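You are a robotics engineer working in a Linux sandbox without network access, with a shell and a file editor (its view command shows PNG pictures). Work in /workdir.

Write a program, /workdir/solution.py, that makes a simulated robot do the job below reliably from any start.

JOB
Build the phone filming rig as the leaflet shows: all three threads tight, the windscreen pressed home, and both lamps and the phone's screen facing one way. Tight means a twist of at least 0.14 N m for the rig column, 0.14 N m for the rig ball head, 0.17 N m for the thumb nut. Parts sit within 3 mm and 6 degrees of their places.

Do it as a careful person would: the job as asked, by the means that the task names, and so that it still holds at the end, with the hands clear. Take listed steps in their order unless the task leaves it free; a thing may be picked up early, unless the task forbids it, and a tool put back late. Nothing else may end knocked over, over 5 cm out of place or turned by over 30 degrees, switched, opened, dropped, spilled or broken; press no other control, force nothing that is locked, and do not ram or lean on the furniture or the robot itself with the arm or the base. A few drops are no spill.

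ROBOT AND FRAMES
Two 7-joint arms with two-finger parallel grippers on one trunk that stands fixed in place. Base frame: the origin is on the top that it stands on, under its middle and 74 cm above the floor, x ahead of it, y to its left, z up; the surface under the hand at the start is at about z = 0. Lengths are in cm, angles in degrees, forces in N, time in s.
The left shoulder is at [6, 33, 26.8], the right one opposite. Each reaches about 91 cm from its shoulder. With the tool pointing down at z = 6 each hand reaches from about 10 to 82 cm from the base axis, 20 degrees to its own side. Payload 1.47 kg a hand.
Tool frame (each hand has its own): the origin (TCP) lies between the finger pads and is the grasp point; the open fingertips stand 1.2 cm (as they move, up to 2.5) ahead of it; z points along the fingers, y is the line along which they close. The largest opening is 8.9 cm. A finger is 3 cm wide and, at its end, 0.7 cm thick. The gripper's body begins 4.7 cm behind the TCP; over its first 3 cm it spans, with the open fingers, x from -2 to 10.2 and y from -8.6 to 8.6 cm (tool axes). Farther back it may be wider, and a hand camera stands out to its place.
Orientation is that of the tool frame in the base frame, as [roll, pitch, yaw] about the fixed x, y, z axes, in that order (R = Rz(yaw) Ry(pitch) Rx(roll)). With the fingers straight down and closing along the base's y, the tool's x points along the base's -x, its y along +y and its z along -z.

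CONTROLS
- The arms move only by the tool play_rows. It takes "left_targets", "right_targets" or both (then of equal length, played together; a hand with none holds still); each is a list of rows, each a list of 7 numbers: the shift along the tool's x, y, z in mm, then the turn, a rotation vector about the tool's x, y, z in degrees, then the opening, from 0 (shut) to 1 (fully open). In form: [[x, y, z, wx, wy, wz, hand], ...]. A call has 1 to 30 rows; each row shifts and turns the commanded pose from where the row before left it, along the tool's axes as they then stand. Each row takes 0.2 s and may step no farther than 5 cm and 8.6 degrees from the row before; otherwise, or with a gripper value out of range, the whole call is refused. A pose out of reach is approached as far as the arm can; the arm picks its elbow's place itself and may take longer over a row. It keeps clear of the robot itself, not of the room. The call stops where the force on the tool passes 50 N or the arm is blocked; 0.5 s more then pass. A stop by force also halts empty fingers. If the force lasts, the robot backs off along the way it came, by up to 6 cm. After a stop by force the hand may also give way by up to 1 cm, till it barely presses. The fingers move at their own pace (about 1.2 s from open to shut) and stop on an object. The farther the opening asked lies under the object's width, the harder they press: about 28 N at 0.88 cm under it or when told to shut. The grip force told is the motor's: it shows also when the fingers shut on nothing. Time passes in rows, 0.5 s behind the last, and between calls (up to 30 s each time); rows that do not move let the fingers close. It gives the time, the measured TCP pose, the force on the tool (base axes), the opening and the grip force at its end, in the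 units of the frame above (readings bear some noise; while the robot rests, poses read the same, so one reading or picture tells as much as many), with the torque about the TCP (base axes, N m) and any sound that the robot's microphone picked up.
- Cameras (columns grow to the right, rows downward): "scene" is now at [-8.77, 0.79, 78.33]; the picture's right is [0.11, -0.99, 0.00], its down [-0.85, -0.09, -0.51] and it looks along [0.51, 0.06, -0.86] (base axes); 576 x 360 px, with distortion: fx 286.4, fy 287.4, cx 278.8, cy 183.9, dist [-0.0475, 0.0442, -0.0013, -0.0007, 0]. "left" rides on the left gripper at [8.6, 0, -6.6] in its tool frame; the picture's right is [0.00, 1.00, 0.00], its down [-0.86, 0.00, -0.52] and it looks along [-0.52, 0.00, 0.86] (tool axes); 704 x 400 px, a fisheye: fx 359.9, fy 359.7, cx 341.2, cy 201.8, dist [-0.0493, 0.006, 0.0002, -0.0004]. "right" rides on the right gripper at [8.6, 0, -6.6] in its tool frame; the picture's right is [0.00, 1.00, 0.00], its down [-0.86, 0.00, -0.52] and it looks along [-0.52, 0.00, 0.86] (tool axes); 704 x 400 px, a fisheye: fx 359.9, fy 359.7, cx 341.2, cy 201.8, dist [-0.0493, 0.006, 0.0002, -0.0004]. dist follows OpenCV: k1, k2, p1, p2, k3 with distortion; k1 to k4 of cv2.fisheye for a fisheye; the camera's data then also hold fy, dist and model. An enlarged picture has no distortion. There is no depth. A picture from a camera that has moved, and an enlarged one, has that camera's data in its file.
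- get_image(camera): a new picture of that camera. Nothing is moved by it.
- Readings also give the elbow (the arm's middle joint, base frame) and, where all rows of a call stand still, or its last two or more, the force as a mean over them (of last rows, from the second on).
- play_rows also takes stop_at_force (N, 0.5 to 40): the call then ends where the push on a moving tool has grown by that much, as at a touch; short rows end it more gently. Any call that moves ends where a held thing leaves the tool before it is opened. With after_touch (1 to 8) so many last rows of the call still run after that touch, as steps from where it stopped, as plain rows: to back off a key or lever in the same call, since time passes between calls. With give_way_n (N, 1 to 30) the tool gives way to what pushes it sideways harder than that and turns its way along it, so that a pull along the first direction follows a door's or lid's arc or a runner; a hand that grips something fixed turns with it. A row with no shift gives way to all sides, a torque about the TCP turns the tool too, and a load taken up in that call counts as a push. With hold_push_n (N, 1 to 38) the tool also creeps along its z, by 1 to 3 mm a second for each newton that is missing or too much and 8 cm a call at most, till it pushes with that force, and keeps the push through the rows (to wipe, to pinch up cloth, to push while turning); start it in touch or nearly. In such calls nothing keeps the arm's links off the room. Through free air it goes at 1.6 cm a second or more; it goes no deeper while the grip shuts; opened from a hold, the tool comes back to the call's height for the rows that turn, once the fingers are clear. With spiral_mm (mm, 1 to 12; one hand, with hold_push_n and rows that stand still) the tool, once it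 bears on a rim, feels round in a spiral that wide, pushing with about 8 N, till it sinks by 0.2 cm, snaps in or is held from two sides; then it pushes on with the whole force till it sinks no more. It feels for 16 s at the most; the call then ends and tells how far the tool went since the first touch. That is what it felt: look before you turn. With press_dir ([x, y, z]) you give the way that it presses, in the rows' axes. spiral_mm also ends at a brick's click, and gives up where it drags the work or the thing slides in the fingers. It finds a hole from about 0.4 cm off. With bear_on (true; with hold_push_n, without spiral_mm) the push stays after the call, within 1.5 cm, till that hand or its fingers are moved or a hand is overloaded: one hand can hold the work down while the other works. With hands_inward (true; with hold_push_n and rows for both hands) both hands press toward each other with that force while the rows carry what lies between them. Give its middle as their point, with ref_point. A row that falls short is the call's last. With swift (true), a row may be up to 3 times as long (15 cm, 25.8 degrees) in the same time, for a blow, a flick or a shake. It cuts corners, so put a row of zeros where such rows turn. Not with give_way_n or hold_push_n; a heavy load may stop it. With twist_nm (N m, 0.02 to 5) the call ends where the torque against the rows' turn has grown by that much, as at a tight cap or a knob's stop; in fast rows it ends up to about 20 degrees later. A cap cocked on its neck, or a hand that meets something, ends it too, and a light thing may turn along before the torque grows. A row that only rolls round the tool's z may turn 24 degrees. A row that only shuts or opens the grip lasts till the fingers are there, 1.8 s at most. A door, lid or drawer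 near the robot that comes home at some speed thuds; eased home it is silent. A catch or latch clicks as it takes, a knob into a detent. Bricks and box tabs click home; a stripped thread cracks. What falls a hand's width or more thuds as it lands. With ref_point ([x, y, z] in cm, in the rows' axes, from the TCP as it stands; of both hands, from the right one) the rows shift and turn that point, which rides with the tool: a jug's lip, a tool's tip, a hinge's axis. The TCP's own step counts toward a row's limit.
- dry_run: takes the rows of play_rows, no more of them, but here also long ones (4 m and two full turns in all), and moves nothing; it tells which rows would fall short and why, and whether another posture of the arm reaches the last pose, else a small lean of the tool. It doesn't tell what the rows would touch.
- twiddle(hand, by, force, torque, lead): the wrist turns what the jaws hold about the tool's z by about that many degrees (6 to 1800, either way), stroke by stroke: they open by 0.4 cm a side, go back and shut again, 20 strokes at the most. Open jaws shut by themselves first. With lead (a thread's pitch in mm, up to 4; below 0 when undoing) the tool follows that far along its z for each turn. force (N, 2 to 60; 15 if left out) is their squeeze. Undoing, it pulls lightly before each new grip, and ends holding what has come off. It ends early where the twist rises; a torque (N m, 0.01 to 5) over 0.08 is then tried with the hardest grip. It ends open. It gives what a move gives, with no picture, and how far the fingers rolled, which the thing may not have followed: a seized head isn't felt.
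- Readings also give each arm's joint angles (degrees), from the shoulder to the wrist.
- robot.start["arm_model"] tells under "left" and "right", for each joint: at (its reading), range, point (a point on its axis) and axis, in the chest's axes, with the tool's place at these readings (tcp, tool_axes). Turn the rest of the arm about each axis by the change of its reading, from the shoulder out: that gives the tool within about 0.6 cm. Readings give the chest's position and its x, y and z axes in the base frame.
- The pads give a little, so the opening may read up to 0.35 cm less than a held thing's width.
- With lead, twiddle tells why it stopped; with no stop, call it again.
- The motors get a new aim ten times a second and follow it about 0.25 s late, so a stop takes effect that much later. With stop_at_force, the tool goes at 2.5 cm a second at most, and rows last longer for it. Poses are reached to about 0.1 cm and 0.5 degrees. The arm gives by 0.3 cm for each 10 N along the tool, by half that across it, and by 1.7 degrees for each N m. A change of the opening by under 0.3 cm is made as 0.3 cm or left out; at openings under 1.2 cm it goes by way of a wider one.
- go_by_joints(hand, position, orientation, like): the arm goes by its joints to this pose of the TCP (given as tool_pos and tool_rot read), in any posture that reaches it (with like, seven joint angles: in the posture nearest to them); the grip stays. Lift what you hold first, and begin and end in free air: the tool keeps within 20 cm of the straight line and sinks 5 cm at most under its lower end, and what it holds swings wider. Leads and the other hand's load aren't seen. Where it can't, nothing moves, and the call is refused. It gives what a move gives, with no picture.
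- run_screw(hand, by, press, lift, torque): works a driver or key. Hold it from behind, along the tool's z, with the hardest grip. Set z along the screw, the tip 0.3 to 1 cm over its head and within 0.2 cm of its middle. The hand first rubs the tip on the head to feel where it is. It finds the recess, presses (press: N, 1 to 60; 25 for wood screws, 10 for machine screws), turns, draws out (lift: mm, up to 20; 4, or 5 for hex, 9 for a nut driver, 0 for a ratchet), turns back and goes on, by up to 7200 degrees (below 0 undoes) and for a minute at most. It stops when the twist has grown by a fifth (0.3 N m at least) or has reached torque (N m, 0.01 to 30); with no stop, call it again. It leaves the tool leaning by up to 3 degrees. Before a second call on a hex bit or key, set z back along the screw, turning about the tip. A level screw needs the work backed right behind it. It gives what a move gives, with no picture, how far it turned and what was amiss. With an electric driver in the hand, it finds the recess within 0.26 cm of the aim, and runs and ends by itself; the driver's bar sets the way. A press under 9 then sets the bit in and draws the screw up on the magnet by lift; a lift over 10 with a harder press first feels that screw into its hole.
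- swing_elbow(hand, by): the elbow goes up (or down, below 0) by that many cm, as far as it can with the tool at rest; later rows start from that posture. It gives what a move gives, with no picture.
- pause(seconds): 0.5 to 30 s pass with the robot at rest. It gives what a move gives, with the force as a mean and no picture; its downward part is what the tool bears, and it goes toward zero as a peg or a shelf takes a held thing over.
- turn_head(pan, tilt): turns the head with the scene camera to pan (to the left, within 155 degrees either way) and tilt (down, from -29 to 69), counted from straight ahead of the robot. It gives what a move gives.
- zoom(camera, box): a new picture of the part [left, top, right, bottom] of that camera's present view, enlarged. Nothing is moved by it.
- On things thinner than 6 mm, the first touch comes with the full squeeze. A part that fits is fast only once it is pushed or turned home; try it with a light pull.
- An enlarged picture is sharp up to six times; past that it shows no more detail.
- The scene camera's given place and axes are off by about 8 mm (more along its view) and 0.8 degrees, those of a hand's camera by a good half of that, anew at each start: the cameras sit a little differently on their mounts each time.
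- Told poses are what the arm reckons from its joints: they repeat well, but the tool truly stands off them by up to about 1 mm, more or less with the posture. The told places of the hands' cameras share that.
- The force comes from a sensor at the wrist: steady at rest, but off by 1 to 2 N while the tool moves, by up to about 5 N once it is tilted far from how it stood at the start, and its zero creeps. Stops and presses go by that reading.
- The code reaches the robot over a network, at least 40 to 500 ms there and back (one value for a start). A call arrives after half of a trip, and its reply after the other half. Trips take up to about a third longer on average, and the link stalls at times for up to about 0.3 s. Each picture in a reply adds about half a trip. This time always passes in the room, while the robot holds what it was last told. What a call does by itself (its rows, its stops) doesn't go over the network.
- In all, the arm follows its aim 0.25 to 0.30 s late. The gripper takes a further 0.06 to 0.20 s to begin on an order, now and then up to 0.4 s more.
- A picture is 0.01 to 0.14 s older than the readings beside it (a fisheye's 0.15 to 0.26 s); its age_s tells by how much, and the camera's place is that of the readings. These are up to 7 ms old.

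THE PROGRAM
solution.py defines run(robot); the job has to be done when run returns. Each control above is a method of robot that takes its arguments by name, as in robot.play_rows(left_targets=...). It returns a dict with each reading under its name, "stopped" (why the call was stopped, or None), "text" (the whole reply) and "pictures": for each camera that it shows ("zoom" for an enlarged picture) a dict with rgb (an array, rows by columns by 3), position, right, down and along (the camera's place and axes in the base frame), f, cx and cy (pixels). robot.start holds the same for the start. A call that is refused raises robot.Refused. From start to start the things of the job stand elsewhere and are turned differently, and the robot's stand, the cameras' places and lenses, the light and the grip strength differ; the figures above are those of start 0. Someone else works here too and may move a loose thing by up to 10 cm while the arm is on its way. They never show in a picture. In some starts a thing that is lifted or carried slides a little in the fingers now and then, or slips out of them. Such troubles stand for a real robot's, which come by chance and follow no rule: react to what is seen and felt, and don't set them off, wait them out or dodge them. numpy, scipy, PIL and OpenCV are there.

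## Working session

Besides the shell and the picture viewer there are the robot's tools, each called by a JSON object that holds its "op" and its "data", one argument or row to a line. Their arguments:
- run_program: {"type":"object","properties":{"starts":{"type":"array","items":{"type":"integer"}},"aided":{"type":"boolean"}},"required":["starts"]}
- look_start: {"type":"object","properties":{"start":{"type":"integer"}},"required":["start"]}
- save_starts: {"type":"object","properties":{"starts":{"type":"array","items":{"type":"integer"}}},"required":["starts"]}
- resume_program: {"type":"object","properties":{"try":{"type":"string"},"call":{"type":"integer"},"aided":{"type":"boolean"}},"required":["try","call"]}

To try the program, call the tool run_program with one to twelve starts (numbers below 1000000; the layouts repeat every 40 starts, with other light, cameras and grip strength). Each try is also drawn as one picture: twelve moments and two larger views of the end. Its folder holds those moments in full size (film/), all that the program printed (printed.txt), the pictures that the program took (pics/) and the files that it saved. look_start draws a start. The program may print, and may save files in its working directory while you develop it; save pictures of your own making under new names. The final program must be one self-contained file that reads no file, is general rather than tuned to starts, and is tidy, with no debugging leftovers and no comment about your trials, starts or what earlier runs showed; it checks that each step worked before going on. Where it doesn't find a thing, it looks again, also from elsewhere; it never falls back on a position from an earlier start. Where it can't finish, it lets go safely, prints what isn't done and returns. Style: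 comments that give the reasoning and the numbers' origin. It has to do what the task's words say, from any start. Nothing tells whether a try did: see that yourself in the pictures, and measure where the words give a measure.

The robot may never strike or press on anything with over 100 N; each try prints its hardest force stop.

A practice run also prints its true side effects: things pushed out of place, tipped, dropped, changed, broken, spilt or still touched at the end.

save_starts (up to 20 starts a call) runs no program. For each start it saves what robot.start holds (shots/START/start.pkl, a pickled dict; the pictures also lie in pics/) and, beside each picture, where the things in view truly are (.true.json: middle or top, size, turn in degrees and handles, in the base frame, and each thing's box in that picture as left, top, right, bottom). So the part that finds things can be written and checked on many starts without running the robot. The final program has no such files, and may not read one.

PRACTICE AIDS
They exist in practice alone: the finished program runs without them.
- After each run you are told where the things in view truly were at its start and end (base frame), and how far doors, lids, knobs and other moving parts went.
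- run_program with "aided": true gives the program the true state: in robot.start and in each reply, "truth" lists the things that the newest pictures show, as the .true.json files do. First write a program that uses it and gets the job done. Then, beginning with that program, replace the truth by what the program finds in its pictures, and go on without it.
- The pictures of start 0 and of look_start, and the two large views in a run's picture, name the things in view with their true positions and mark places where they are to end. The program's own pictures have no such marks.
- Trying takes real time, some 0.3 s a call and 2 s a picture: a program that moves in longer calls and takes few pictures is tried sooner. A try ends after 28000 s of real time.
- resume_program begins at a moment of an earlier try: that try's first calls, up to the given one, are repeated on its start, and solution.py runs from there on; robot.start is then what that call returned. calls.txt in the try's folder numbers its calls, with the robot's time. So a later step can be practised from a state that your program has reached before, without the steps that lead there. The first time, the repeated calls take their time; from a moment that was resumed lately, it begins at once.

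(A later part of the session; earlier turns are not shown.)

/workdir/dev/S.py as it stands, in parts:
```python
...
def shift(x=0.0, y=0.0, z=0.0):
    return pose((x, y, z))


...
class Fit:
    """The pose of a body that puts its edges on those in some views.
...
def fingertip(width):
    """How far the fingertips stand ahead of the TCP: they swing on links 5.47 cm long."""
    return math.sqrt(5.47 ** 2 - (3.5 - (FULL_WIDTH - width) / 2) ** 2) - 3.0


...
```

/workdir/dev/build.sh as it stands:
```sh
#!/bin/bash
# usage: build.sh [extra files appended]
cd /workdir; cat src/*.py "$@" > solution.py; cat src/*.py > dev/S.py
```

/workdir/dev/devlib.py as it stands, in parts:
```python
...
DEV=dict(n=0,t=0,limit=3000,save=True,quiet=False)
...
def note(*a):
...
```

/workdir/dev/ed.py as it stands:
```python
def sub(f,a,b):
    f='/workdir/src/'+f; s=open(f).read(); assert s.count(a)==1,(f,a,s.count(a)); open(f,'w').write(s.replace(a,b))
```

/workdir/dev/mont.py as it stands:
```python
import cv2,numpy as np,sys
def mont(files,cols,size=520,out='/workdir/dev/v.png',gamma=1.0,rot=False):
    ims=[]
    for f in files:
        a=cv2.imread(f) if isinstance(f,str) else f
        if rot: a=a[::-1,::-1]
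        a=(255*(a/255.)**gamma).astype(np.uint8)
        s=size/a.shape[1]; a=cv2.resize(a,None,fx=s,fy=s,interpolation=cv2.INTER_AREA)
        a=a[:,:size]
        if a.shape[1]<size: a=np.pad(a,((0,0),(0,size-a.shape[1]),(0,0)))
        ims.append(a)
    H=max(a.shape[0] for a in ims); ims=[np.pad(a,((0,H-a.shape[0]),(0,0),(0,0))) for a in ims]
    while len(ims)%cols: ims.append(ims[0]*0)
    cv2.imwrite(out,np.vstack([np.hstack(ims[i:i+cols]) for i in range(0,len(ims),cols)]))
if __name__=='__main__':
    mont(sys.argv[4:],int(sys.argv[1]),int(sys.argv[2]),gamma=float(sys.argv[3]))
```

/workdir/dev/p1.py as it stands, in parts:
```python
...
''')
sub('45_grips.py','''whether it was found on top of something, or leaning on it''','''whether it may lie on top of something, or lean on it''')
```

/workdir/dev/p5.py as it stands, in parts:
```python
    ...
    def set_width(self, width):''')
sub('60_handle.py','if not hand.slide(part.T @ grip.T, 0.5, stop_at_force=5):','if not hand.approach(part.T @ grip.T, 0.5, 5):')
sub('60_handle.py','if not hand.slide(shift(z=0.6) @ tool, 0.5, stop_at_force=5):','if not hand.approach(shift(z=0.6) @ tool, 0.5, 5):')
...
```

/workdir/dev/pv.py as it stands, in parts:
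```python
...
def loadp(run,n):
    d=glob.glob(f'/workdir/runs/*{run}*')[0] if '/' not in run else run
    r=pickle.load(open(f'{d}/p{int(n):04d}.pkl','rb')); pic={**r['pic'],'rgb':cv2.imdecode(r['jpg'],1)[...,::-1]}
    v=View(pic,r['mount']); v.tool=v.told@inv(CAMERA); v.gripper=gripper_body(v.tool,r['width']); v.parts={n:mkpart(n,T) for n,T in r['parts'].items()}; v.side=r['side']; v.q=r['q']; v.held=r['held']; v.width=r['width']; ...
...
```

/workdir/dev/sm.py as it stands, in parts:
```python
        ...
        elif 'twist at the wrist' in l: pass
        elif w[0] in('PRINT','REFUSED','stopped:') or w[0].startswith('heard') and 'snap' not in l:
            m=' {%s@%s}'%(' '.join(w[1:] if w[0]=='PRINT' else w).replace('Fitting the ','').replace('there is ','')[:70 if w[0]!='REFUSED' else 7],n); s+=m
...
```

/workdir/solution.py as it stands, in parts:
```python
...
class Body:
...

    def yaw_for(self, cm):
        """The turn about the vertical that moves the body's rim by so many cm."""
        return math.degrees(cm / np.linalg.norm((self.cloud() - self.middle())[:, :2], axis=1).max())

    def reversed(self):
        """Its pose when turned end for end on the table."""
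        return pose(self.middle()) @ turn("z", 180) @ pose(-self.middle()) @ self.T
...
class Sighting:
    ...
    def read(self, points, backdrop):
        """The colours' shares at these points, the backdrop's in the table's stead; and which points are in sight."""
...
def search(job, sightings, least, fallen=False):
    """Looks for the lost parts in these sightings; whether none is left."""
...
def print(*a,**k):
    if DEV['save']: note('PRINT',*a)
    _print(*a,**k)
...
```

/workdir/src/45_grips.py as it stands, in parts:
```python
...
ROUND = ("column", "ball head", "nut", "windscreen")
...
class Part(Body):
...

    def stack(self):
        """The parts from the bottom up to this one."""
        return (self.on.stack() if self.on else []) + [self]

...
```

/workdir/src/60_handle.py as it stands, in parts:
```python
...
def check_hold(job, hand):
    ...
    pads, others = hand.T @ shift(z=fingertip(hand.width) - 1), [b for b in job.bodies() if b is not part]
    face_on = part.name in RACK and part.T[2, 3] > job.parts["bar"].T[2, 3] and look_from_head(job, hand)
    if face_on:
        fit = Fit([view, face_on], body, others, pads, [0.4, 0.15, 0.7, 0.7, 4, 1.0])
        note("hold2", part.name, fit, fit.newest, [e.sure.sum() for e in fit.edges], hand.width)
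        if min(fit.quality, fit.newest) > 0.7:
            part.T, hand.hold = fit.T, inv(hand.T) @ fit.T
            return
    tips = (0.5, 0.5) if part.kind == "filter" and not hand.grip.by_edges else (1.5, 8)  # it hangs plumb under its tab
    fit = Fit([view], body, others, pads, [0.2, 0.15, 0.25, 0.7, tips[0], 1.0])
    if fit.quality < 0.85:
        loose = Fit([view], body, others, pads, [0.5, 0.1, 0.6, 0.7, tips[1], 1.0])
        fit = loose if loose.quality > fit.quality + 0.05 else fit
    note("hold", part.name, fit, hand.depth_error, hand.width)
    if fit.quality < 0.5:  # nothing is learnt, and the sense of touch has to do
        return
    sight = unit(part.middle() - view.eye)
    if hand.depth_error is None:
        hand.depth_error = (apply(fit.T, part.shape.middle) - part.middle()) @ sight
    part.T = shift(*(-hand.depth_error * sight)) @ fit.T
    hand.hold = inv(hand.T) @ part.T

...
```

```bash
cd /workdir && python dev/sm.py 038 | sed 's/{stopped: the twist at the wrist rose to the torque asked for@[0-9]*}//g'; sed -i "s/elif w\[0\] in('PRINT','REFUSED','stopped:') or/elif 'twist at the wrist' in l: pass\n        elif w[0] in('PRINT','REFUSED','stopped:') or/" dev/sm.py; grep -n "microphone" runs/038_start356/log.txt | cut -c1-200 | head -70
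```

```text
038_start356 [994 1986]  >col:R col:L  >balh:R {stopped: stopped (right hand): the held thing left the tool; the comma@197} {ball head: the ball head slipped.@198} >balh:R balh:L  >nut:R >mic:L >win:R bar:R nut:R  lam1:L cra:R mic:L [peck 0.84@629] [peck 0.88@644] [peck 1.03@654] [peck 1.06@664] [peck 0.87@680] [peck 1.02@690] [peck 1.01@700] [peck 1.03@710] [peck 1.02@725] {microphone: the microphone doesn't go into its seat.@728} mic:R lam2:R win:R whif:R pho:R oraf:R {The rig is built.@994}
038_start357 [796 1414]  >col:R col:R  >balh:R {REFUSED@189} balh:R  >lam1:L >mic:R >win:L bar:R nut:R  lam1:L cra:R mic:R lam2:R win:R whif:R pho:R oraf:R {The rig is built.@796}
038_start358 [878 1590]  >col:L (m0.46@98) {column: the column isn't where it was.@98} >col:L col:L  (m0.71@196) >balh:L >balh:R balh:L  >mic:L >win:R >win:R >bar:R bar:L nut:R  lam1:L cra:L mic:R lam2:R win:R whif:R pho:R oraf:R {The rig is built.@878}
038_start359 [806 1570]  >col:L col:L  (m0.69@181) >balh:L balh:L  >win:L >win:L bar:L nut:R  lam1:L cra:L mic:R lam2:R win:L whif:L (m0.30@710) (m0.32@710) pho:L oraf:R {The rig is built.@806}
038_start360 [754 1628]  >col:R {REFUSED@105} col:R  >balh:L balh:L  >win:R bar:L (m0.53@305) {bar: the bar isn't where it was.@305} bar:L nut:R  lam1:R cra:L mic:L lam2:L win:L whif:L pho:R oraf:R {The rig is built.@754}
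038_start361 [901 2008]  >col:R (m0.66@93) col:R  >balh:R balh:L  >nut:R >cra:R >mic:R >lam2:R >win:L >win:R bar:R nut:R  lam1:L cra:R mic:L lam2:R win:L whif:R pho:R oraf:R {The rig is built.@901}
14:[89 151] search microphone 0.84 [ 33.85 -26.1 0.02] 0.08
61:[208 449] review microphone None
107:[330 769] SHIFT microphone left 0.27 [45.5 16. ]
108:[338 789] measure microphone 1 q1.00 n211 [ 0.03 0.03 0.01 -0.26 0.27 0.94] 1.00
109:[341 795] measure microphone 2 q0.95 n432 [-0.03 -0.05 0.06 0.14 -0.17 -0.29] 0.91
111:[347 802] hold microphone q1.00 n125 [-0. 0.05 0.01 0.71 0.01 -0.23] None 1.87
112:[352 812] hold microphone q1.00 n110 [-0. 0.01 0.01 0.07 -0.03 -0.03] 0.01 1.87
114:[360 825] measure microphone 1 q1.00 n220 [-0.27 -0.49 0.08 -0.07 -0.16 -0.35] 1.00
181:[587 1315] checkpoint microphone
182:[587 1315] FIT microphone left 0.12 1.90 [[ 24. 7. -0. 137. -0. 36. -6.] [ 58. 21. -0. 89. -0. 70. -37.]]
183:[594 1330] measure microphone 1 q1.00 n211 [ 0.05 -0.01 -0.03 0.18 0.38 -0.02] 1.00
184:[597 1336] measure microphone 2 q0.93 n436 [-0.01 -0.01 0.04 0.04 0.03 -0.18] 0.88
186:[603 1343] hold microphone q1.00 n132 [-0.04 0.05 -0.11 0.97 0.68 -0.41] None 1.91
188:[616 1363] hold microphone q0.76 n76 [ 0.02 -0. -0.05 -0.23 -0.97 -0.56] -0.08 1.87
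193:[629 1384] down microphone 0.84
194:[632 1387] hold microphone q0.75 n70 [ 0.06 -0.01 -0.07 0.27 -0.43 -0.58] -0.08 1.87
199:[644 1407] down microphone 0.88
200:[647 1410] hold microphone q0.81 n68 [ 0.05 -0. -0.06 -0. -0.11 -0.55] -0.08 1.87
203:[654 1422] down microphone 1.03
204:[657 1425] hold microphone q0.82 n68 [ 0.05 0. -0.06 -0.08 -0.02 -0.64] -0.08 1.87
207:[664 1437] down microphone 1.06
208:[667 1439] hold microphone q0.85 n67 [ 0.04 -0. -0.05 -0.04 0.05 -0.69] -0.08 1.87
213:[680 1460] down microphone 0.87
214:[683 1463] hold microphone q0.95 n72 [ 0.05 0.01 -0.06 -0.2 -0.02 -0.95] -0.08 1.87
217:[690 1475] down microphone 1.02
218:[693 1478] hold microphone q1.00 n79 [ 0.04 0. -0.05 -0.16 0.12 -1.72] -0.08 1.87
221:[700 1490] down microphone 1.01
222:[703 1493] hold microphone q1.00 n72 [ 0.05 -0. -0.06 -0.2 0.04 -1.22] -0.08 1.87
225:[710 1505] down microphone 1.03
226:[713 1508] hold microphone q1.00 n74 [ 0.05 -0. -0.06 -0.1 -0.02 -0.72] -0.08 1.87
231:[725 1527] down microphone 1.02
232:[728 1530] hold microphone q1.00 n96 [ 0.04 -0. -0.05 -0.05 0. -0.34] -0.08 1.87
233:[728 1530] PRINT Fitting the microphone: the microphone doesn't go into its seat.
234:[733 1538] hold microphone q1.00 n119 [-0.15 -0. -0.07 0.05 0.16 -1.91] -0.08 1.85
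236:[741 1552] measure microphone 1 q1.00 n224 [-0.01 -0.04 0.01 -0.22 -0.39 0.71] 1.00
240:[754 1574] review microphone 0.82
243:[754 1574] checkpoint microphone
244:[754 1574] FIT microphone right 0.30 1.90 [[ 51. 39. -0. 87. -0. 53. -9.] [ 29. -23. 0. 139. 0. 63. 34.]]
245:[760 1585] measure microphone 1 q1.00 n212 [-0.05 0.09 -0.05 -0.09 0.09 0.27] 1.00
246:[764 1591] measure microphone 2 q0.96 n438 [ 0.04 -0.03 0.05 0.13 0.05 -0.31] 0.94
248:[770 1599] hold microphone q1.00 n125 [-0.01 0.03 -0.08 -0.21 0.03 -0.06] None 1.87
250:[783 1618] hold microphone q0.99 n123 [ 0.04 -0. -0.04 0.09 -0.07 -0.03] -0.06 1.87
252:[790 1634] down microphone -0.01
253:[794 1639] measure microphone 1 q1.00 n212 [ 0. 0.01 -0.03 -0.04 -0.14 -0.1 ] 1.00
271:[854 1737] measure microphone 2 q0.99 n401 [ 0.03 -0.03 0.04 0.11 0.09 -0.14] 0.99
```

```bash
cd /workdir/dev && export OMP_NUM_THREADS=1; sed -n 182,192p ../runs/038_start356/log.txt | cut -c1-200; python pv.py 038_start356 3 520 597 603 616 647 693 728
```

```text
[587 1315] FIT microphone left 0.12 1.90 [[ 24. 7. -0. 137. -0. 36. -6.] [ 58. 21. -0. 89. -0. 70. -37.]]
[594 1330] measure microphone 1 q1.00 n211 [ 0.05 -0.01 -0.03 0.18 0.38 -0.02] 1.00
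[597 1336] measure microphone 2 q0.93 n436 [-0.01 -0.01 0.04 0.04 0.03 -0.18] 0.88
[601 1342] width 1.91 28.00 [-0.3 -0.6 -0.4]
[603 1343] hold microphone q1.00 n132 [-0.04 0.05 -0.11 0.97 0.68 -0.41] None 1.91
[612 1358] measure bar 2 q0.99 n234 [ 0.03 -0.09 -0. -0.1 0.01 -0.22] 0.98
[616 1363] hold microphone q0.76 n76 [ 0.02 -0. -0.05 -0.23 -0.97 -0.56] -0.08 1.87
[621 1374] stop 0.97 [0.6 0.6 1. ]
[623 1376] bears 0.85 [ 2. -0.2 3.2] [0.14, -0.19, 0.0]
[627 1382] stop 0.96 [0.4 0.8 1.5]
[629 1384] bears 0.84 [0.1 0.2 3.1] [0.12, -0.05, 0.0]
```

View /workdir/dev/v.png

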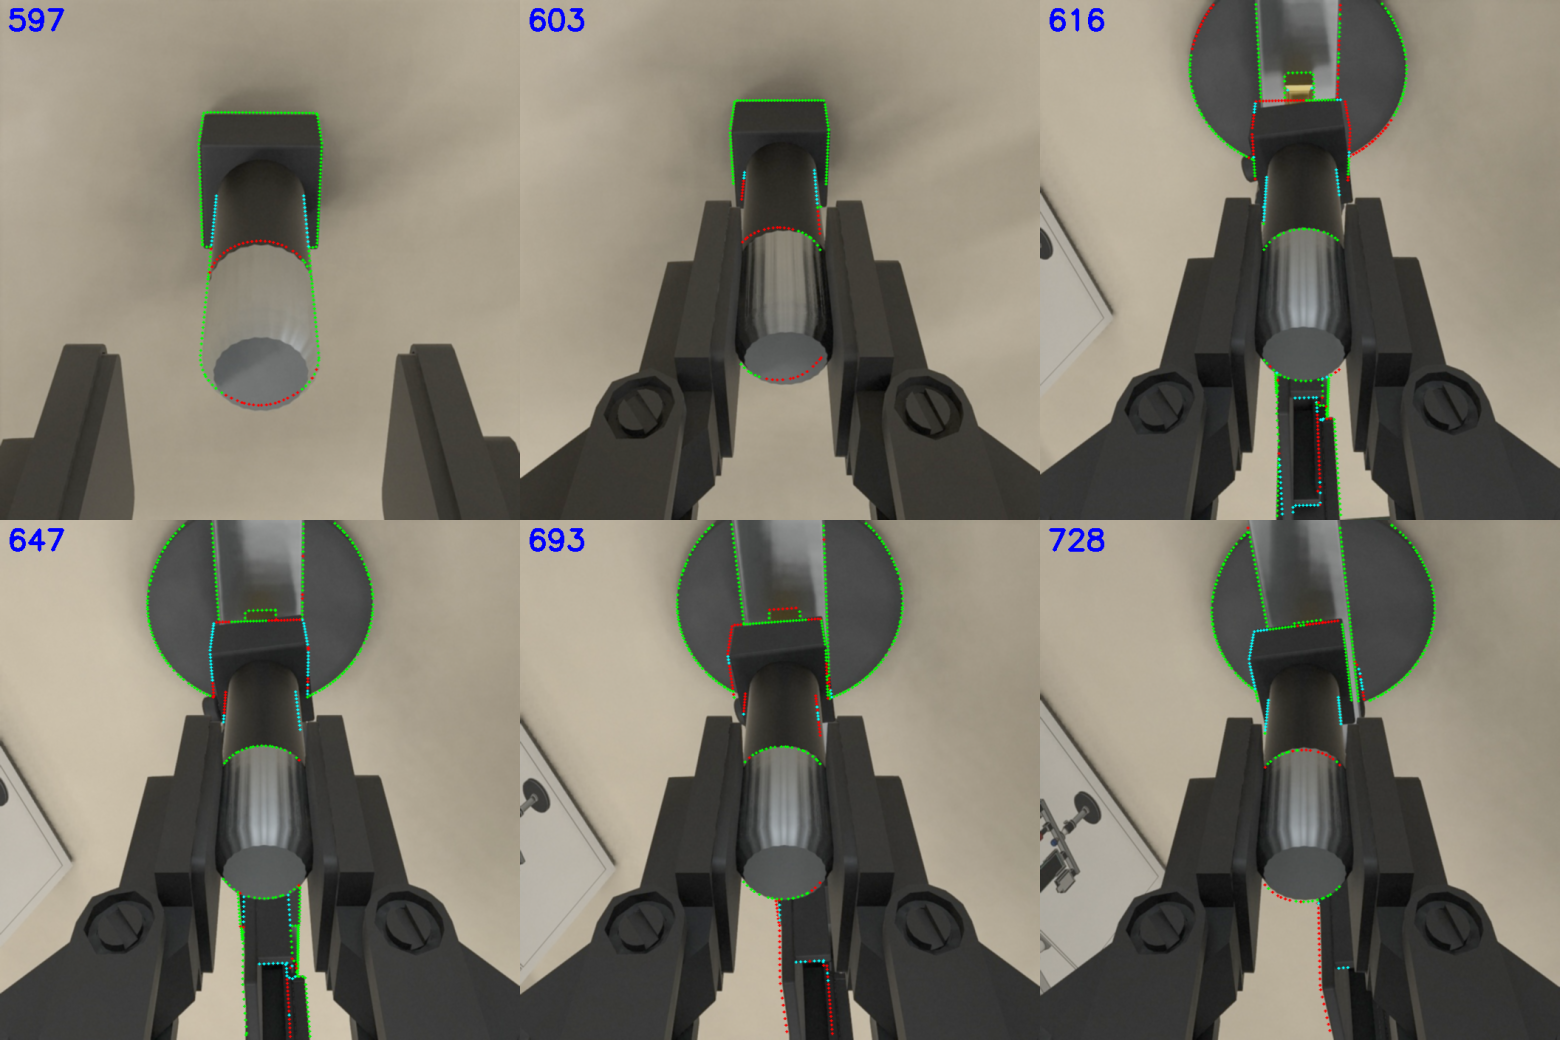

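```bash
cd /workdir/dev && export OMP_NUM_THREADS=1 && cat > t42.py <<'EOF'
from pv import *
import re
DEV['quiet']=False
for d in sorted(glob.glob('/workdir/runs/03[378]_*')):
    if not os.path.exists(d+'/log.txt'): continue
    ns=[int(l[1:].split()[0]) for l in open(d+'/log.txt') if '] hold microphone' in l]
    for n in ns[-2:] if '356' not in d else (603,616,770,783):
        v=loadp(d,n); p=v.parts['microphone']; others=[b for b in v.parts.values() if b is not p]
        pads=v.tool@shift(z=fingertip(v.width)-1); o=[]
        for s in (1,5):
            f=Fit([v],p,others,pads,[.2,.15,.25,.7,1.5,s]); o+=[f]
        note(d[-8:],n,*o)
EOF
python t42.py
```

```text
[0 0] start328 616 q1.00 n129 [-0.02 -0.02 0.01 0.12 0.16 0.04] q1.00 n129 [-0.02 -0.02 0.01 0.13 0.16 0.05]
[0 0] start328 628 q1.00 n131 [-0.01 -0.02 -0.06 0.05 0.07 -0.11] q1.00 n131 [-0.01 -0.02 -0.06 0.04 0.08 -0.14]
[0 0] start333 524 q1.00 n123 [-0.01 0.07 0.02 0.29 0.12 -0.07] q1.00 n123 [-0.01 0.07 0.02 0.28 0.12 -0.1 ]
[0 0] start333 537 q1.00 n80 [ 0.04 -0.05 0.02 -0.16 -0.12 0.04] q1.00 n80 [ 0.04 -0.05 0.02 -0.16 -0.13 0.08]
[0 0] start340 602 q1.00 n127 [ 0. -0.01 -0.01 -0.08 0.08 0.07] q1.00 n127 [ 0. -0.01 -0.01 -0.08 0.08 0.1 ]
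[0 0] start340 614 q1.00 n87 [ 0.05 0.02 -0.06 0.04 0.01 0.03] q1.00 n87 [ 0.05 0.03 -0.06 0.04 0.01 0.04]
[0 0] start343 606 q0.95 n124 [-0.02 -0.03 -0.02 -0.1 0.15 -0.06] q0.95 n124 [-0.02 -0.03 -0.02 -0.11 0.15 -0.09]
[0 0] start343 619 q1.00 n126 [ 0.01 -0.04 -0.02 0.01 -0.07 0.02] q1.00 n126 [ 0.01 -0.04 -0.02 0.01 -0.07 0.03]
[0 0] start345 365 q1.00 n132 [ 0.03 -0.07 -0.04 -0.11 0.07 0.21] q1.00 n132 [ 0.03 -0.07 -0.04 -0.1 0.07 0.28]
[0 0] start345 370 q0.99 n130 [ 0.1 0. -0.03 -0.08 0.03 2.23] q0.99 n131 [ 0.09 0.01 -0.02 0.15 0.09 3.32]
[0 0] start346 717 q1.00 n119 [ 0.01 0.06 -0.07 0.56 0.16 -0.07] q0.99 n120 [ 0.01 0.06 -0.07 0.56 0.16 -0.1 ]
[0 0] start346 729 q1.00 n119 [ 0.03 0.03 -0.03 -0.1 0.06 0.12] q1.00 n119 [ 0.03 0.03 -0.03 -0.09 0.06 0.18]
[0 0] start345 638 q1.00 n132 [ 0. -0. -0.06 0.14 0.16 -0.16] q1.00 n133 [-0. -0. -0.05 0.14 0.17 -0.19]
[0 0] start345 649 q0.99 n134 [ 0.02 0.02 -0.07 -0.11 -0.04 0.1 ] q0.99 n134 [ 0.02 0.02 -0.07 -0.1 -0.04 0.12]
[0 0] start347 590 q0.95 n118 [-0.05 -0. -0.01 -0.19 0.21 -0.03] q0.95 n118 [-0.05 -0. -0.01 -0.19 0.21 -0.05]
[0 0] start347 601 q1.00 n119 [ 0.04 0. -0.05 0.06 -0.04 -0.06] q1.00 n119 [ 0.04 0. -0.05 0.05 -0.04 -0.09]
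[0 0] start352 582 q0.99 n118 [ 0.03 0.04 -0.06 0.39 0.06 -0.01] q0.99 n118 [ 0.03 0.04 -0.06 0.39 0.06 -0.02]
[0 0] start352 594 q0.97 n119 [ 0.07 0.01 -0.02 -0.1 -0.04 0.09] q0.97 n119 [ 0.07 0.01 -0.02 -0.09 -0.04 0.14]
[0 0] start353 650 q0.98 n123 [ 0.03 0.04 -0. 0.04 0.02 -0.08] q0.98 n123 [ 0.03 0.04 -0. 0.03 0.01 -0.12]
[0 0] start353 662 q0.99 n123 [ 0.06 -0.1 -0.08 -0.03 0.02 -0. ] q0.99 n123 [ 0.06 -0.1 -0.08 -0.03 0.02 0.01]
[0 0] start354 566 q1.00 n139 [ 0.03 0.02 -0.02 -0.03 0.12 -0. ] q1.00 n139 [ 0.03 0.02 -0.02 -0.03 0.12 -0. ]
[0 0] start354 578 q1.00 n139 [ 0.04 -0.01 -0.1 0.07 -0.1 0.06] q1.00 n139 [ 0.04 -0.01 -0.1 0.07 -0.1 0.08]
[0 0] start355 616 q0.98 n75 [ 0.01 0.05 -0.03 0.11 -0.12 0.01] q0.98 n75 [ 0.01 0.05 -0.03 0.12 -0.12 0.02]
[0 0] start355 626 q0.98 n83 [ 0.02 -0.07 -0.07 0.05 -0. 0.07] q0.98 n83 [ 0.02 -0.07 -0.07 0.05 -0. 0.15]
[0 0] start356 603 q1.00 n131 [-0.02 0.11 -0.08 0.88 0.37 -0.24] q1.00 n131 [-0.02 0.11 -0.08 0.87 0.37 -0.34]
[0 0] start356 616 q0.78 n78 [ 0.02 -0.04 -0.01 -0.28 -0.96 -0.57] q1.00 n78 [ 0.01 -0.04 -0.01 -0.73 -1.01 -7.21]
[0 0] start356 770 q1.00 n123 [ 0.02 -0.01 -0.03 0.08 0.04 -0.15] q1.00 n123 [ 0.02 -0.01 -0.03 0.07 0.04 -0.23]
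[0 0] start356 783 q0.99 n124 [ 0.07 -0.05 -0.01 -0.01 -0.07 0.02] q1.00 n123 [ 0.07 -0.05 -0.01 -0.02 -0.08 0.03]
[0 0] start357 567 q1.00 n123 [-0.01 -0.02 -0.02 -0.2 0.13 -0.01] q1.00 n123 [-0.01 -0.02 -0.02 -0.2 0.14 -0.02]
[0 0] start357 579 q0.98 n124 [ 0.01 -0.03 -0.01 0.13 -0.04 -0.03] q0.98 n125 [ 0.01 -0.03 -0.01 0.14 -0.03 -0.05]
[0 0] start358 647 q1.00 n126 [-0.01 -0.06 -0.02 0. 0.08 -0.05] q1.00 n126 [-0.01 -0.06 -0.02 -0. 0.07 -0.08]
[0 0] start358 660 q1.00 n122 [ 0.09 -0.03 -0.06 0.03 0. 0.06] q1.00 n121 [ 0.09 -0.03 -0.06 0.03 -0. 0.06]
[0 0] start359 558 q1.00 n120 [ 0.01 0.06 -0.02 0.35 0.08 -0.02] q1.00 n121 [ 0.01 0.06 -0.02 0.34 0.09 -0.05]
[0 0] start359 570 q1.00 n125 [ 0.02 0.03 -0.04 -0.05 -0.12 0.03] q1.00 n125 [ 0.02 0.03 -0.04 -0.05 -0.12 0.05]
[0 0] start360 528 q1.00 n131 [ 0. 0.04 -0.06 0.05 0.1 -0.07] q1.00 n131 [ 0. 0.04 -0.06 0.04 0.11 -0.1 ]
[0 0] start360 540 q1.00 n88 [ 0.05 0. -0.04 -0.01 -0.15 -0.1 ] q1.00 n88 [ 0.05 0. -0.04 -0.01 -0.15 -0.14]
[0 0] start361 657 q1.00 n126 [ 0.01 0.02 -0.03 0.1 0.13 0.07] q1.00 n125 [ 0.01 0.02 -0.03 0.1 0.13 0.09]
[0 0] start361 670 q1.00 n91 [ 0.1 0. -0.16 -0.01 -0.15 0.16] q1.00 n91 [ 0.1 0. -0.16 -0.01 -0.13 0.22]
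```

```bash
cd /workdir/dev && python - <<'EOF'
from ed import sub
sub('60_handle.py','''    tips = (0.5, 0.5) if part.kind == "filter" and not hand.grip.by_edges else (1.5, 8)  # it hangs plumb under its tab
    fit = Fit([view], body, others, pads, [0.2, 0.15, 0.25, 0.7, tips[0], 1.0])
    if fit.quality < 0.85:
        loose = Fit([view], body, others, pads, [0.5, 0.1, 0.6, 0.7, tips[1], 1.0])
''','''    tips = (0.5, 0.5) if part.kind == "filter" and not hand.grip.by_edges else (1.5, 8)  # it hangs plumb under its tab
    rolls = 5 * abs(hand.hold[:3, 2]) * (part.kind == "microphone")  # its round neck can roll between the pads
    fit = Fit([view], body, others, pads, [0.2, 0.15, 0.25, *rolls + (0.7, tips[0], 1)])
    if fit.quality < 0.85:
        loose = Fit([view], body, others, pads, [0.5, 0.1, 0.6, *rolls + (0.7, tips[1], 1)])
''')
EOF
cd /workdir; awk -F'[][ ]' '$2>=185 && $2<=230' runs/038_start356/log.txt | cut -c1-220; grep -A14 "q0.46" runs/038_start358/log.txt | cut -c1-200 | head -30; dev/build.sh dev/devlib.py
```

```text
[186 411] measure ball head 1 q0.88 n311 [ 0.07 -0.02 0.05 -0.66 0.46 -0.01] 0.88
[189 417] measure ball head 2 q0.90 n541 [-0.03 0.02 0.09 -0.41 0.29 -0.11] 0.94
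[193 424] width 3.96 27.40 [0.4 0.9 0.9]
[195 426] hold ball head q0.92 n99 [ 0.03 0.02 -0.01 0.02 0.46 0.1 ] None 3.96
[197 430] stopped: stopped (right hand): the held thing left the tool; the commanded pose is now the measured one
[198 433] PRINT Fitting the ball head: the ball head slipped.
[208 449] review rig 0.82
[208 449] review bar 0.80
[208 449] review nut 0.00
[208 449] review lamp 1 0.95
[208 449] review cradle 0.97
[208 449] review microphone None
[208 449] review lamp 2 None
[208 449] review windscreen None
[208 449] search ball head 0.83 [18.38 10.54 1.72] 87.43
[208 449] askew 0.88 [21.92 12.36 1.83] [0.42 0.9 0.09]
[208 449] search nut 0.68 [28.25 12.39 1.15] 90.00
[208 449] askew 0.74 [27.24 12.2 1.08] [ 0.21 -0.98 -0.02]
[208 449] checkpoint ball head
[208 449] SHIFT ball head right 6.64 [47.5 5.5]
[213 488] measure ball head 1 q0.91 n300 [ 0.02 -0.01 0.05 0.34 0.34 -0.06] 0.91
[217 494] measure ball head 2 q0.90 n528 [0.01 0.02 0.04 0.13 0.01 0.16] 0.89
[221 502] width 4.69 26.90 [ 0.1 -0.2 1.7]
[223 503] hold ball head q0.87 n113 [ 0.11 -0.36 -0.04 0.33 1.22 0.86] None 4.69
[228 513] hold ball head q0.96 n112 [ 0.09 -0.07 -0.05 0.22 0.28 0.7 ] -0.13 4.69
[98 160] measure column 2 q0.46 n472 [ 0. 0. 0. 0.02 0.02 -0.01] 0.00
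[98 160] PRINT Fitting the column: the column isn't where it was.
[109 175] review rig 0.95
[109 175] review ball head 0.89
[109 175] review bar 0.92
[109 175] review nut 0.39
[109 175] review lamp 1 0.92
[109 175] review cradle None
[109 175] review microphone None
[109 175] review lamp 2 None
[109 175] review windscreen None
[109 175] search column 0.80 [27.4 40.68 1.22] 90.42
[109 175] askew 0.82 [30.43 42.08 1.18] [-0.21 -0.98 -0.01]
[109 175] checkpoint column
[109 175] SHIFT column left 2.57 [38. 45.5]
```

{"op": "run_program", "data": {
  "starts": [402,405,409,412,417,421]
}}

```text
start 402: the program ran to its end; ended at 1614 s after 904 calls; force stops 0; side effects: none; picture: runs/039_start402/film.png
truly, at the start (base frame, cm): cross bar middle [45.9, 32.7, 1.2], turned -20.0 degrees; video lamp middle [26.0, -16.2, 3.4], turned 140.0 degrees; white lamp filter middle [32.0, -39.0, 4.8], turned -90.0 degrees; video lamp middle [46.5, -8.9, 3.4], turned -90.0 degrees; orange lamp filter middle [36.0, -39.0, 4.8], turned -90.0 degrees; phone cradle middle [16.1, -4.9, 3.5], turned -162.0 degrees; teal phone middle [40.5, -39.0, 8.0], turned -90.0 degrees; rig microphone middle [34.2, -14.7, 3.8], turned 104.0 degrees; rig column middle [33.1, -24.0, 1.2], turned -84.0 degrees; rig ball head middle [40.7, 12.3, 1.9], turned -120.0 degrees; thumb nut middle [-0.1, 11.8, 1.1], turned -54.0 degrees; foam windscreen middle [48.9, -28.5, 1.7], turned -67.0 degrees; leaflet middle [63.7, 0.9, 13.3], turned -91.0 degrees; weighted rig base middle [32.5, -4.5, 1.4], turned -90.0 degrees
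truly, at the end (base frame, cm): cross bar middle [32.6, -4.6, 15.3], turned -102.0 degrees; video lamp middle [29.4, -18.7, 18.7], turned -102.0 degrees; white lamp filter middle [34.4, 9.9, 20.5], turned -102.0 degrees; video lamp middle [35.4, 9.6, 18.6], turned -102.0 degrees; orange lamp filter middle [28.4, -18.4, 20.5], turned -102.0 degrees; phone cradle middle [33.9, 1.7, 18.8], turned -102.0 degrees; teal phone middle [33.8, 1.7, 24.9], turned -102.0 degrees; rig microphone middle [31.3, -10.8, 19.1], turned 168.0 degrees; rig column middle [32.5, -4.5, 5.4], turned 74.0 degrees; rig ball head middle [33.0, -4.7, 12.0], turned -26.0 degrees; thumb nut middle [32.5, -4.5, 16.4], turned -141.0 degrees; foam windscreen middle [31.3, -10.8, 22.2], turned -61.0 degrees
Fitting the bar: a pose is out of reach.
The rig is built.

start 405: the program ran to its end; ended at 1680 s after 891 calls; force stops 0; side effects: none; picture: runs/039_start405/film.png
truly, at the start (base frame, cm): cross bar middle [21.0, 32.2, 1.2], turned 69.0 degrees; video lamp middle [52.6, -14.8, 3.4], turned 58.0 degrees; white lamp filter middle [37.0, -29.0, 4.8], turned -90.0 degrees; video lamp middle [41.9, -9.2, 3.4], turned -19.0 degrees; orange lamp filter middle [41.0, -29.0, 4.8], turned -90.0 degrees; phone cradle middle [34.5, -13.1, 3.5], turned 82.0 degrees; teal phone middle [45.5, -29.0, 8.0], turned -90.0 degrees; rig microphone middle [48.9, 8.0, 3.8], turned 174.0 degrees; rig column middle [32.5, 25.1, 1.2], turned -174.0 degrees; rig ball head middle [46.5, 24.8, 1.9], turned -179.0 degrees; thumb nut middle [31.9, 18.4, 1.1], turned 88.0 degrees; foam windscreen middle [43.9, -19.2, 1.7], turned -79.0 degrees; weighted rig base middle [37.5, 5.5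, 1.4], turned -90.0 degrees; leaflet middle [68.2, -2.1, 13.3], turned -86.0 degrees
truly, at the end (base frame, cm): cross bar middle [37.5, 5.5, 15.3], turned -99.0 degrees; video lamp middle [35.2, -8.8, 18.7], turned -98.0 degrees; white lamp filter middle [38.5, 20.0, 20.5], turned -98.0 degrees; video lamp middle [39.6, 19.9, 18.6], turned -98.0 degrees; orange lamp filter middle [34.2, -8.6, 20.5], turned -98.0 degrees; phone cradle middle [38.5, 11.8, 18.8], turned -98.0 degrees; teal phone middle [38.5, 11.8, 24.9], turned -98.0 degrees; rig microphone middle [36.6, -0.8, 19.1], turned 171.0 degrees; rig column middle [37.5, 5.5, 5.4], turned 47.0 degrees; rig ball head middle [37.8, 5.2, 12.0], turned -38.0 degrees; thumb nut middle [37.5, 5.5, 16.4], turned 36.0 degrees; foam windscreen middle [36.6, -0.8, 22.2], turned -6.0 degrees
The rig is built.

start 409: the program ran to its end; ended at 1574 s after 841 calls; force stops 0; side effects: none; picture: runs/039_start409/film.png
truly, at the start (base frame, cm): cross bar middle [20.1, 29.4, 1.2], turned -108.0 degrees; video lamp middle [12.2, -6.1, 3.4], turned -18.0 degrees; white lamp filter middle [37.0, -39.0, 4.8], turned -90.0 degrees; video lamp middle [14.7, -23.3, 3.4], turned -44.0 degrees; orange lamp filter middle [41.0, -39.0, 4.8], turned -90.0 degrees; phone cradle middle [42.1, -51.2, 3.5], turned 123.0 degrees; teal phone middle [45.5, -39.0, 8.0], turned -90.0 degrees; rig microphone middle [26.0, -28.9, 3.8], turned 151.0 degrees; rig column middle [34.6, 24.5, 1.2], turned -53.0 degrees; rig ball head middle [21.6, -7.3, 1.9], turned 160.0 degrees; thumb nut middle [44.2, 16.5, 1.1], turned -22.0 degrees; foam windscreen middle [48.5, 7.8, 1.7], turned -126.0 degrees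; leaflet middle [68.0, -11.5, 13.3], turned -92.0 degrees; weighted rig base middle [37.5, -4.5, 1.4], turned -90.0 degrees
truly, at the end (base frame, cm): cross bar middle [37.5, -4.5, 15.3], turned -102.0 degrees; video lamp middle [40.5, 9.7, 18.6], turned -102.0 degrees; white lamp filter middle [39.5, 9.9, 20.5], turned -102.0 degrees; video lamp middle [34.3, -18.7, 18.7], turned -102.0 degrees; orange lamp filter middle [33.3, -18.4, 20.5], turned -102.0 degrees; phone cradle middle [38.9, 1.8, 18.8], turned -103.0 degrees; teal phone middle [39.0, 1.8, 24.9], turned -103.0 degrees; rig microphone middle [36.2, -10.8, 19.1], turned 168.0 degrees; rig column middle [37.5, -4.5, 5.4], turned 43.0 degrees; rig ball head middle [37.9, -4.4, 12.0], turned 15.0 degrees; thumb nut middle [37.5, -4.5, 16.4], turned -37.0 degrees; foam windscreen middle [36.2, -10.8, 22.2], turned 0.0 degrees
The rig is built.

start 412: the program ran to its end; ended at 1734 s after 894 calls; force stops 0; side effects: none; picture: runs/039_start412/film.png
truly, at the start (base frame, cm): cross bar middle [29.4, 40.7, 1.2], turned -92.0 degrees; video lamp middle [16.7, 11.4, 3.4], turned 102.0 degrees; white lamp filter middle [37.0, -19.0, 4.8], turned -90.0 degrees; video lamp middle [57.9, -15.6, 3.4], turned 153.0 degrees; orange lamp filter middle [41.0, -19.0, 4.8], turned -90.0 degrees; phone cradle middle [35.7, -0.3, 3.5], turned -139.0 degrees; teal phone middle [45.5, -19.0, 8.0], turned -90.0 degrees; rig microphone middle [11.5, -15.8, 3.8], turned -35.0 degrees; rig column middle [47.1, 39.7, 1.2], turned 151.0 degrees; rig ball head middle [15.3, 44.5, 1.9], turned -102.0 degrees; thumb nut middle [36.3, 36.6, 1.1], turned -165.0 degrees; foam windscreen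 middle [25.5, -17.8, 1.7], turned -167.0 degrees; weighted rig base middle [37.5, 15.5, 1.4], turned -90.0 degrees; leaflet middle [64.4, 21.6, 13.3], turned -80.0 degrees
truly, at the end (base frame, cm): cross bar middle [37.4, 15.5, 15.3], turned -91.0 degrees; video lamp middle [37.6, 30.0, 18.6], turned -91.0 degrees; white lamp filter middle [36.5, 30.0, 20.5], turned -91.0 degrees; video lamp middle [36.9, 1.1, 18.7], turned -92.0 degrees; orange lamp filter middle [35.8, 1.1, 20.5], turned -92.0 degrees; phone cradle middle [37.6, 22.0, 18.8], turned -91.0 degrees; teal phone middle [37.5, 22.0, 24.9], turned -91.0 degrees; rig microphone middle [37.3, 9.2, 19.1], turned -1.0 degrees; rig column middle [37.5, 15.5, 5.4], turned 55.0 degrees; rig ball head middle [37.8, 15.8, 12.0], turned 40.0 degrees; thumb nut middle [37.5, 15.5, 16.4], turned 172.0 degrees; foam windscreen middle [37.3, 9.2, 22.2], turned -27.0 degrees
The rig is built.

start 417: the program ran to its end; ended at 1564 s after 863 calls; force stops 0; side effects: none; picture: runs/039_start417/film.png
truly, at the start (base frame, cm): cross bar middle [19.9, 10.6, 1.2], turned 134.0 degrees; video lamp middle [42.5, -31.1, 3.4], turned -97.0 degrees; white lamp filter middle [37.0, -49.0, 4.8], turned -90.0 degrees; video lamp middle [25.5, -62.9, 3.4], turned 18.0 degrees; orange lamp filter middle [41.0, -49.0, 4.8], turned -90.0 degrees; phone cradle middle [26.8, -27.9, 3.5], turned 177.0 degrees; teal phone middle [45.5, -49.0, 8.0], turned -90.0 degrees; rig microphone middle [50.4, -26.1, 3.8], turned 30.0 degrees; rig column middle [49.8, -17.1, 1.2], turned 46.0 degrees; rig ball head middle [48.1, 1.2, 1.9], turned 5.0 degrees; thumb nut middle [49.4, 15.1, 1.1], turned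 143.0 degrees; foam windscreen middle [14.7, -39.6, 1.7], turned 45.0 degrees; weighted rig base middle [37.5, -14.5, 1.4], turned -90.0 degrees; leaflet middle [66.4, -19.7, 13.3], turned -92.0 degrees
truly, at the end (base frame, cm): cross bar middle [37.5, -14.5, 15.3], turned 75.0 degrees; video lamp middle [41.1, -0.5, 18.6], turned -105.0 degrees; white lamp filter middle [40.1, -0.2, 20.5], turned 75.0 degrees; video lamp middle [33.6, -28.5, 18.7], turned -105.0 degrees; orange lamp filter middle [32.6, -28.1, 20.5], turned -105.0 degrees; phone cradle middle [39.1, -8.3, 18.8], turned -104.0 degrees; teal phone middle [39.1, -8.3, 24.9], turned -104.0 degrees; rig microphone middle [35.9, -20.7, 19.1], turned 75.0 degrees; rig column middle [37.5, -14.5, 5.4], turned 24.0 degrees; rig ball head middle [37.9, -14.4, 12.0], turned 9.0 degrees; thumb nut middle [37.5, -14.5, 16.4], turned 85.0 degrees; foam windscreen middle [35.9, -20.7, 22.2], turned -124.0 degrees
Fitting the ball head: the ball head isn't where it was.
The rig is built.

start 421: the program ran to its end; ended at 1679 s after 814 calls; force stops 0; side effects: none; picture: runs/039_start421/film.png
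truly, at the start (base frame, cm): cross bar middle [39.8, 48.4, 1.2], turned -52.0 degrees; video lamp middle [34.3, -21.1, 3.4], turned -1.0 degrees; white lamp filter middle [12.7, -11.3, 4.8], turned -135.0 degrees; video lamp middle [42.4, -3.1, 3.4], turned 153.0 degrees; orange lamp filter middle [15.6, -14.1, 4.8], turned -135.0 degrees; phone cradle middle [13.3, 12.3, 3.5], turned 8.0 degrees; teal phone middle [18.7, -17.3, 8.0], turned -135.0 degrees; rig microphone middle [12.5, -0.5, 3.8], turned -82.0 degrees; rig column middle [48.6, 4.5, 1.2], turned 150.0 degrees; rig ball head middle [33.0, 32.8, 1.9], turned 83.0 degrees; thumb nut middle [47.3, 20.5, 1.1], turned 124.0 degrees; foam windscreen middle [27.3, -7.7, 1.7], turned 2.0 degrees; leaflet middle [60.3, -7.9, 13.3], turned -134.0 degrees; weighted rig base middle [37.5, 12.7, 1.4], turned -135.0 degrees
truly, at the end (base frame, cm): cross bar middle [37.5, 12.7, 15.3], turned -144.0 degrees; video lamp middle [25.7, 4.3, 18.7], turned -144.0 degrees; white lamp filter middle [48.5, 22.3, 20.5], turned -144.0 degrees; video lamp middle [49.1, 21.4, 18.6], turned -144.0 degrees; orange lamp filter middle [25.1, 5.1, 20.5], turned -144.0 degrees; phone cradle middle [42.7, 16.5, 18.8], turned -144.0 degrees; teal phone middle [42.7, 16.4, 24.9], turned -144.0 degrees; rig microphone middle [32.3, 8.9, 19.1], turned -54.0 degrees; rig column middle [37.5, 12.7, 5.4], turned 121.0 degrees; rig ball head middle [37.9, 12.6, 12.0], turned -19.0 degrees; thumb nut middle [37.5, 12.7, 16.4], turned 66.0 degrees; foam windscreen middle [32.3, 8.9, 22.2], turned 141.0 degrees
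The rig is built.
```

```bash
cd /workdir && python dev/sm.py 039; grep -B6 -A8 "out of reach" runs/039_start402/log.txt | cut -c1-200; cat > dev/ok.py <<'EOF'
"""ok.py: paste-free check from calls/printed is impossible (truth only in the tool reply), so this checks logs only"""
EOF
rm dev/ok.py; ls runs/039_start402 | grep -v "^p0"; cat runs/039_start402/printed.txt
```

```text
039_start402 [901 1614]  >col:R >col:R {REFUSED@133} {REFUSED@134} col:R >balh:R balh:L >nut:L {bar: a pose is out of reach.@305} >nut:R >mic:L >lam2:R >win:R >win:R {REFUSED@440} bar:L nut:R lam1:R cra:L mic:R lam2:R win:R whif:R pho:R oraf:R {The rig is built.@901}
039_start405 [891 1680]  >col:L col:L (m0.66@174) >balh:L balh:L >nut:L >lam1:L >cra:R >win:R >win:R >bar:L bar:L nut:L lam1:L cra:R mic:R lam2:L win:R whif:L pho:R oraf:R {The rig is built.@891}
039_start409 [840 1574]  >col:R col:R >balh:R balh:R >lam2:L >win:L >win:L >bar:L bar:R nut:L lam1:L cra:R {REFUSED@562} mic:L lam2:L win:L whif:R pho:R oraf:R {The rig is built.@840}
039_start412 [894 1734]  >col:L col:L (m0.70@181) >balh:L >balh:L balh:L >nut:L >cra:R >mic:R >win:L >win:L bar:L nut:L lam1:L cra:L mic:R lam2:R win:L whif:L pho:L oraf:R {The rig is built.@894}
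039_start417 [862 1564]  >col:R >col:R {REFUSED@131} col:R >balh:L balh:R (m0.46@239) {ball head: the ball head isn't where it was.@239} balh:R >lam1:R >cra:L >win:R >win:R bar:R nut:L lam1:L cra:R mic:R lam2:R win:L whif:R pho:R oraf:R {The rig is built.@862}
039_start421 [814 1679]  >col:L col:L >balh:L balh:R >nut:R >cra:R >win:L bar:L nut:R lam1:L cra:L mic:L lam2:L win:R whif:L pho:L oraf:L {The rig is built.@814}
[286 584] twiddle ['fingers rolled: 1089.0', 'strokes: 8', 'stopped: the twist at the wrist rose to the torque asked for'] 0.05
[293 592] twists [0.24] 3.94 23.80 [-0.4 -1. -0.6]
[297 596] measure ball head 1 q0.96 n178 [ 0.03 0.02 0.13 -0.05 0.02 -0.03] 0.96
[297 596] checkpoint bar
[297 596] SHIFT nut left 4.09 [19.5 10. ]
[305 623] measure nut 1 q1.00 n110 [ 0.1 -0.03 0.03 -0.05 -0.22 -8.17] 1.00
[305 623] PRINT Fitting the bar: a pose is out of reach.
[305 623] checkpoint bar
[305 623] SHIFT nut right 3.84 [19.5 10. ]
[315 653] measure nut 1 q1.00 n122 [-0.04 -0.18 0.07 -0.11 -0.04 0.09] 1.00
[319 660] measure nut 2 q1.00 n222 [ 0.07 0.06 0.05 0.03 -0.03 -0.39] 1.00
[323 665] width 2.28 24.10 [-0.4 -0.1 -0.3]
[325 666] hold nut q1.00 n62 [ 0.06 0.01 -0.1 0. 0.13 0.04] None 2.28
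[329 671] hold nut q1.00 n61 [ 0.08 -0.01 -0.08 0.01 0.24 0.04] -0.12 2.28
[333 677] put down [-0.06 0.02 0.11] [-0.3 -0.2 -0.3]
calls.txt
ck_ballhead.pkl
ck_bar.pkl
ck_column.pkl
ck_cradle.pkl
ck_lamp1.pkl
ck_lamp2.pkl
ck_microphone.pkl
ck_nut.pkl
ck_orangefilter.pkl
ck_phone.pkl
ck_whitefilter.pkl
ck_windscreen.pkl
film
film.png
legs.txt
log.txt
pics
printed.txt
solution.py
Fitting the bar: a pose is out of reach.
The rig is built.
```

```bash
cd /workdir/dev && python - <<'EOF'
from ed import sub
sub('45_grips.py','''    def stack(self):
''','''    def yaw_for(self, cm):
        """A round part that stands shows no yaw, so it keeps the one that its grip was planned with."""
        return 0.01 if self.kind in ROUND and abs(self.T[2, 2]) > 0.99 else super().yaw_for(cm)

    def stack(self):
''')
EOF
cat > final.py <<'EOF'
"""builds /workdir/solution.py from src without the logging statements"""
import ast,glob,re,collections
s=''.join(open(f).read() for f in sorted(glob.glob('/workdir/src/*.py'))); L=s.split('\n'); drop=set()
for n in ast.walk(ast.parse(s)):
    if isinstance(n,ast.Expr) and isinstance(n.value,ast.Call) and getattr(n.value.func,'id','') in('note','checkpoint'): drop|=set(range(n.lineno-1,n.end_lineno))
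s='\n'.join(l for i,l in enumerate(L) if i not in drop); t=ast.parse(s); open('/workdir/solution.py','w').write(s)
assert not re.search(r'\b(note|checkpoint|DEV)\b',s)
print(len(s.splitlines()),'lines; longest',max(map(len,s.splitlines())),'; over 120:',sum(len(l)>120 for l in s.splitlines()))
loads=collections.Counter([n.id for n in ast.walk(t) if isinstance(n,ast.Name) and isinstance(n.ctx,ast.Load)]+[n.attr for n in ast.walk(t) if isinstance(n,ast.Attribute) and isinstance(n.ctx,ast.Load)])
for n in ast.walk(t):
    if isinstance(n,(ast.FunctionDef,ast.ClassDef)) and not loads[n.name] and not n.name.startswith('__'): print('unused def',n.name)
    if isinstance(n,ast.Attribute) and isinstance(n.ctx,ast.Store) and not loads[n.attr]: print('unused attr',n.attr,n.lineno)
    if isinstance(n,ast.FunctionDef):
        ld={m.id for m in ast.walk(n) if isinstance(m,ast.Name) and isinstance(m.ctx,ast.Load)}
        for m in ast.walk(n):
            v=m.id if isinstance(m,ast.Name) and isinstance(m.ctx,ast.Store) else m.arg if isinstance(m,ast.arg) else None
            if v and v not in ld and v not in('_','self'): print('unused local',n.name,v)
for n in t.body:
    if isinstance(n,ast.Assign):
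        for m in ast.walk(n.targets[0]):
            if isinstance(m,ast.Name) and not loads[m.id]: print('unused global',m.id)
    if isinstance(n,(ast.Import,ast.ImportFrom)):
        for a in n.names:
            if not loads[a.asname or a.name]: print('unused import',a.name)
EOF
python final.py; awk 'length>120{print FILENAME": "FNR": "length}' ../src/*.py
```

```text
2493 lines; longest 139 ; over 120: 31
unused def run
unused def at_height
../src/30_arm.py: 69: 121
../src/30_arm.py: 97: 121
../src/30_arm.py: 130: 126
../src/30_arm.py: 489: 130
../src/35_find.py: 70: 129
../src/35_find.py: 126: 124
../src/35_find.py: 158: 133
../src/35_find.py: 202: 126
../src/35_find.py: 214: 128
../src/35_find.py: 219: 122
../src/35_find.py: 235: 125
../src/35_find.py: 267: 122
../src/35_find.py: 270: 121
../src/45_grips.py: 30: 129
../src/45_grips.py: 39: 127
../src/45_grips.py: 92: 121
../src/45_grips.py: 102: 127
../src/45_grips.py: 109: 129
../src/50_plan.py: 71: 121
../src/50_plan.py: 83: 124
../src/50_plan.py: 121: 122
../src/50_plan.py: 123: 126
../src/50_plan.py: 160: 130
../src/50_plan.py: 162: 124
../src/60_handle.py: 31: 121
../src/60_handle.py: 38: 122
../src/60_handle.py: 95: 134
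../src/60_handle.py: 114: 124
../src/60_handle.py: 115: 127
../src/60_handle.py: 209: 125
../src/65_mount.py: 7: 139
../src/65_mount.py: 139: 121
```

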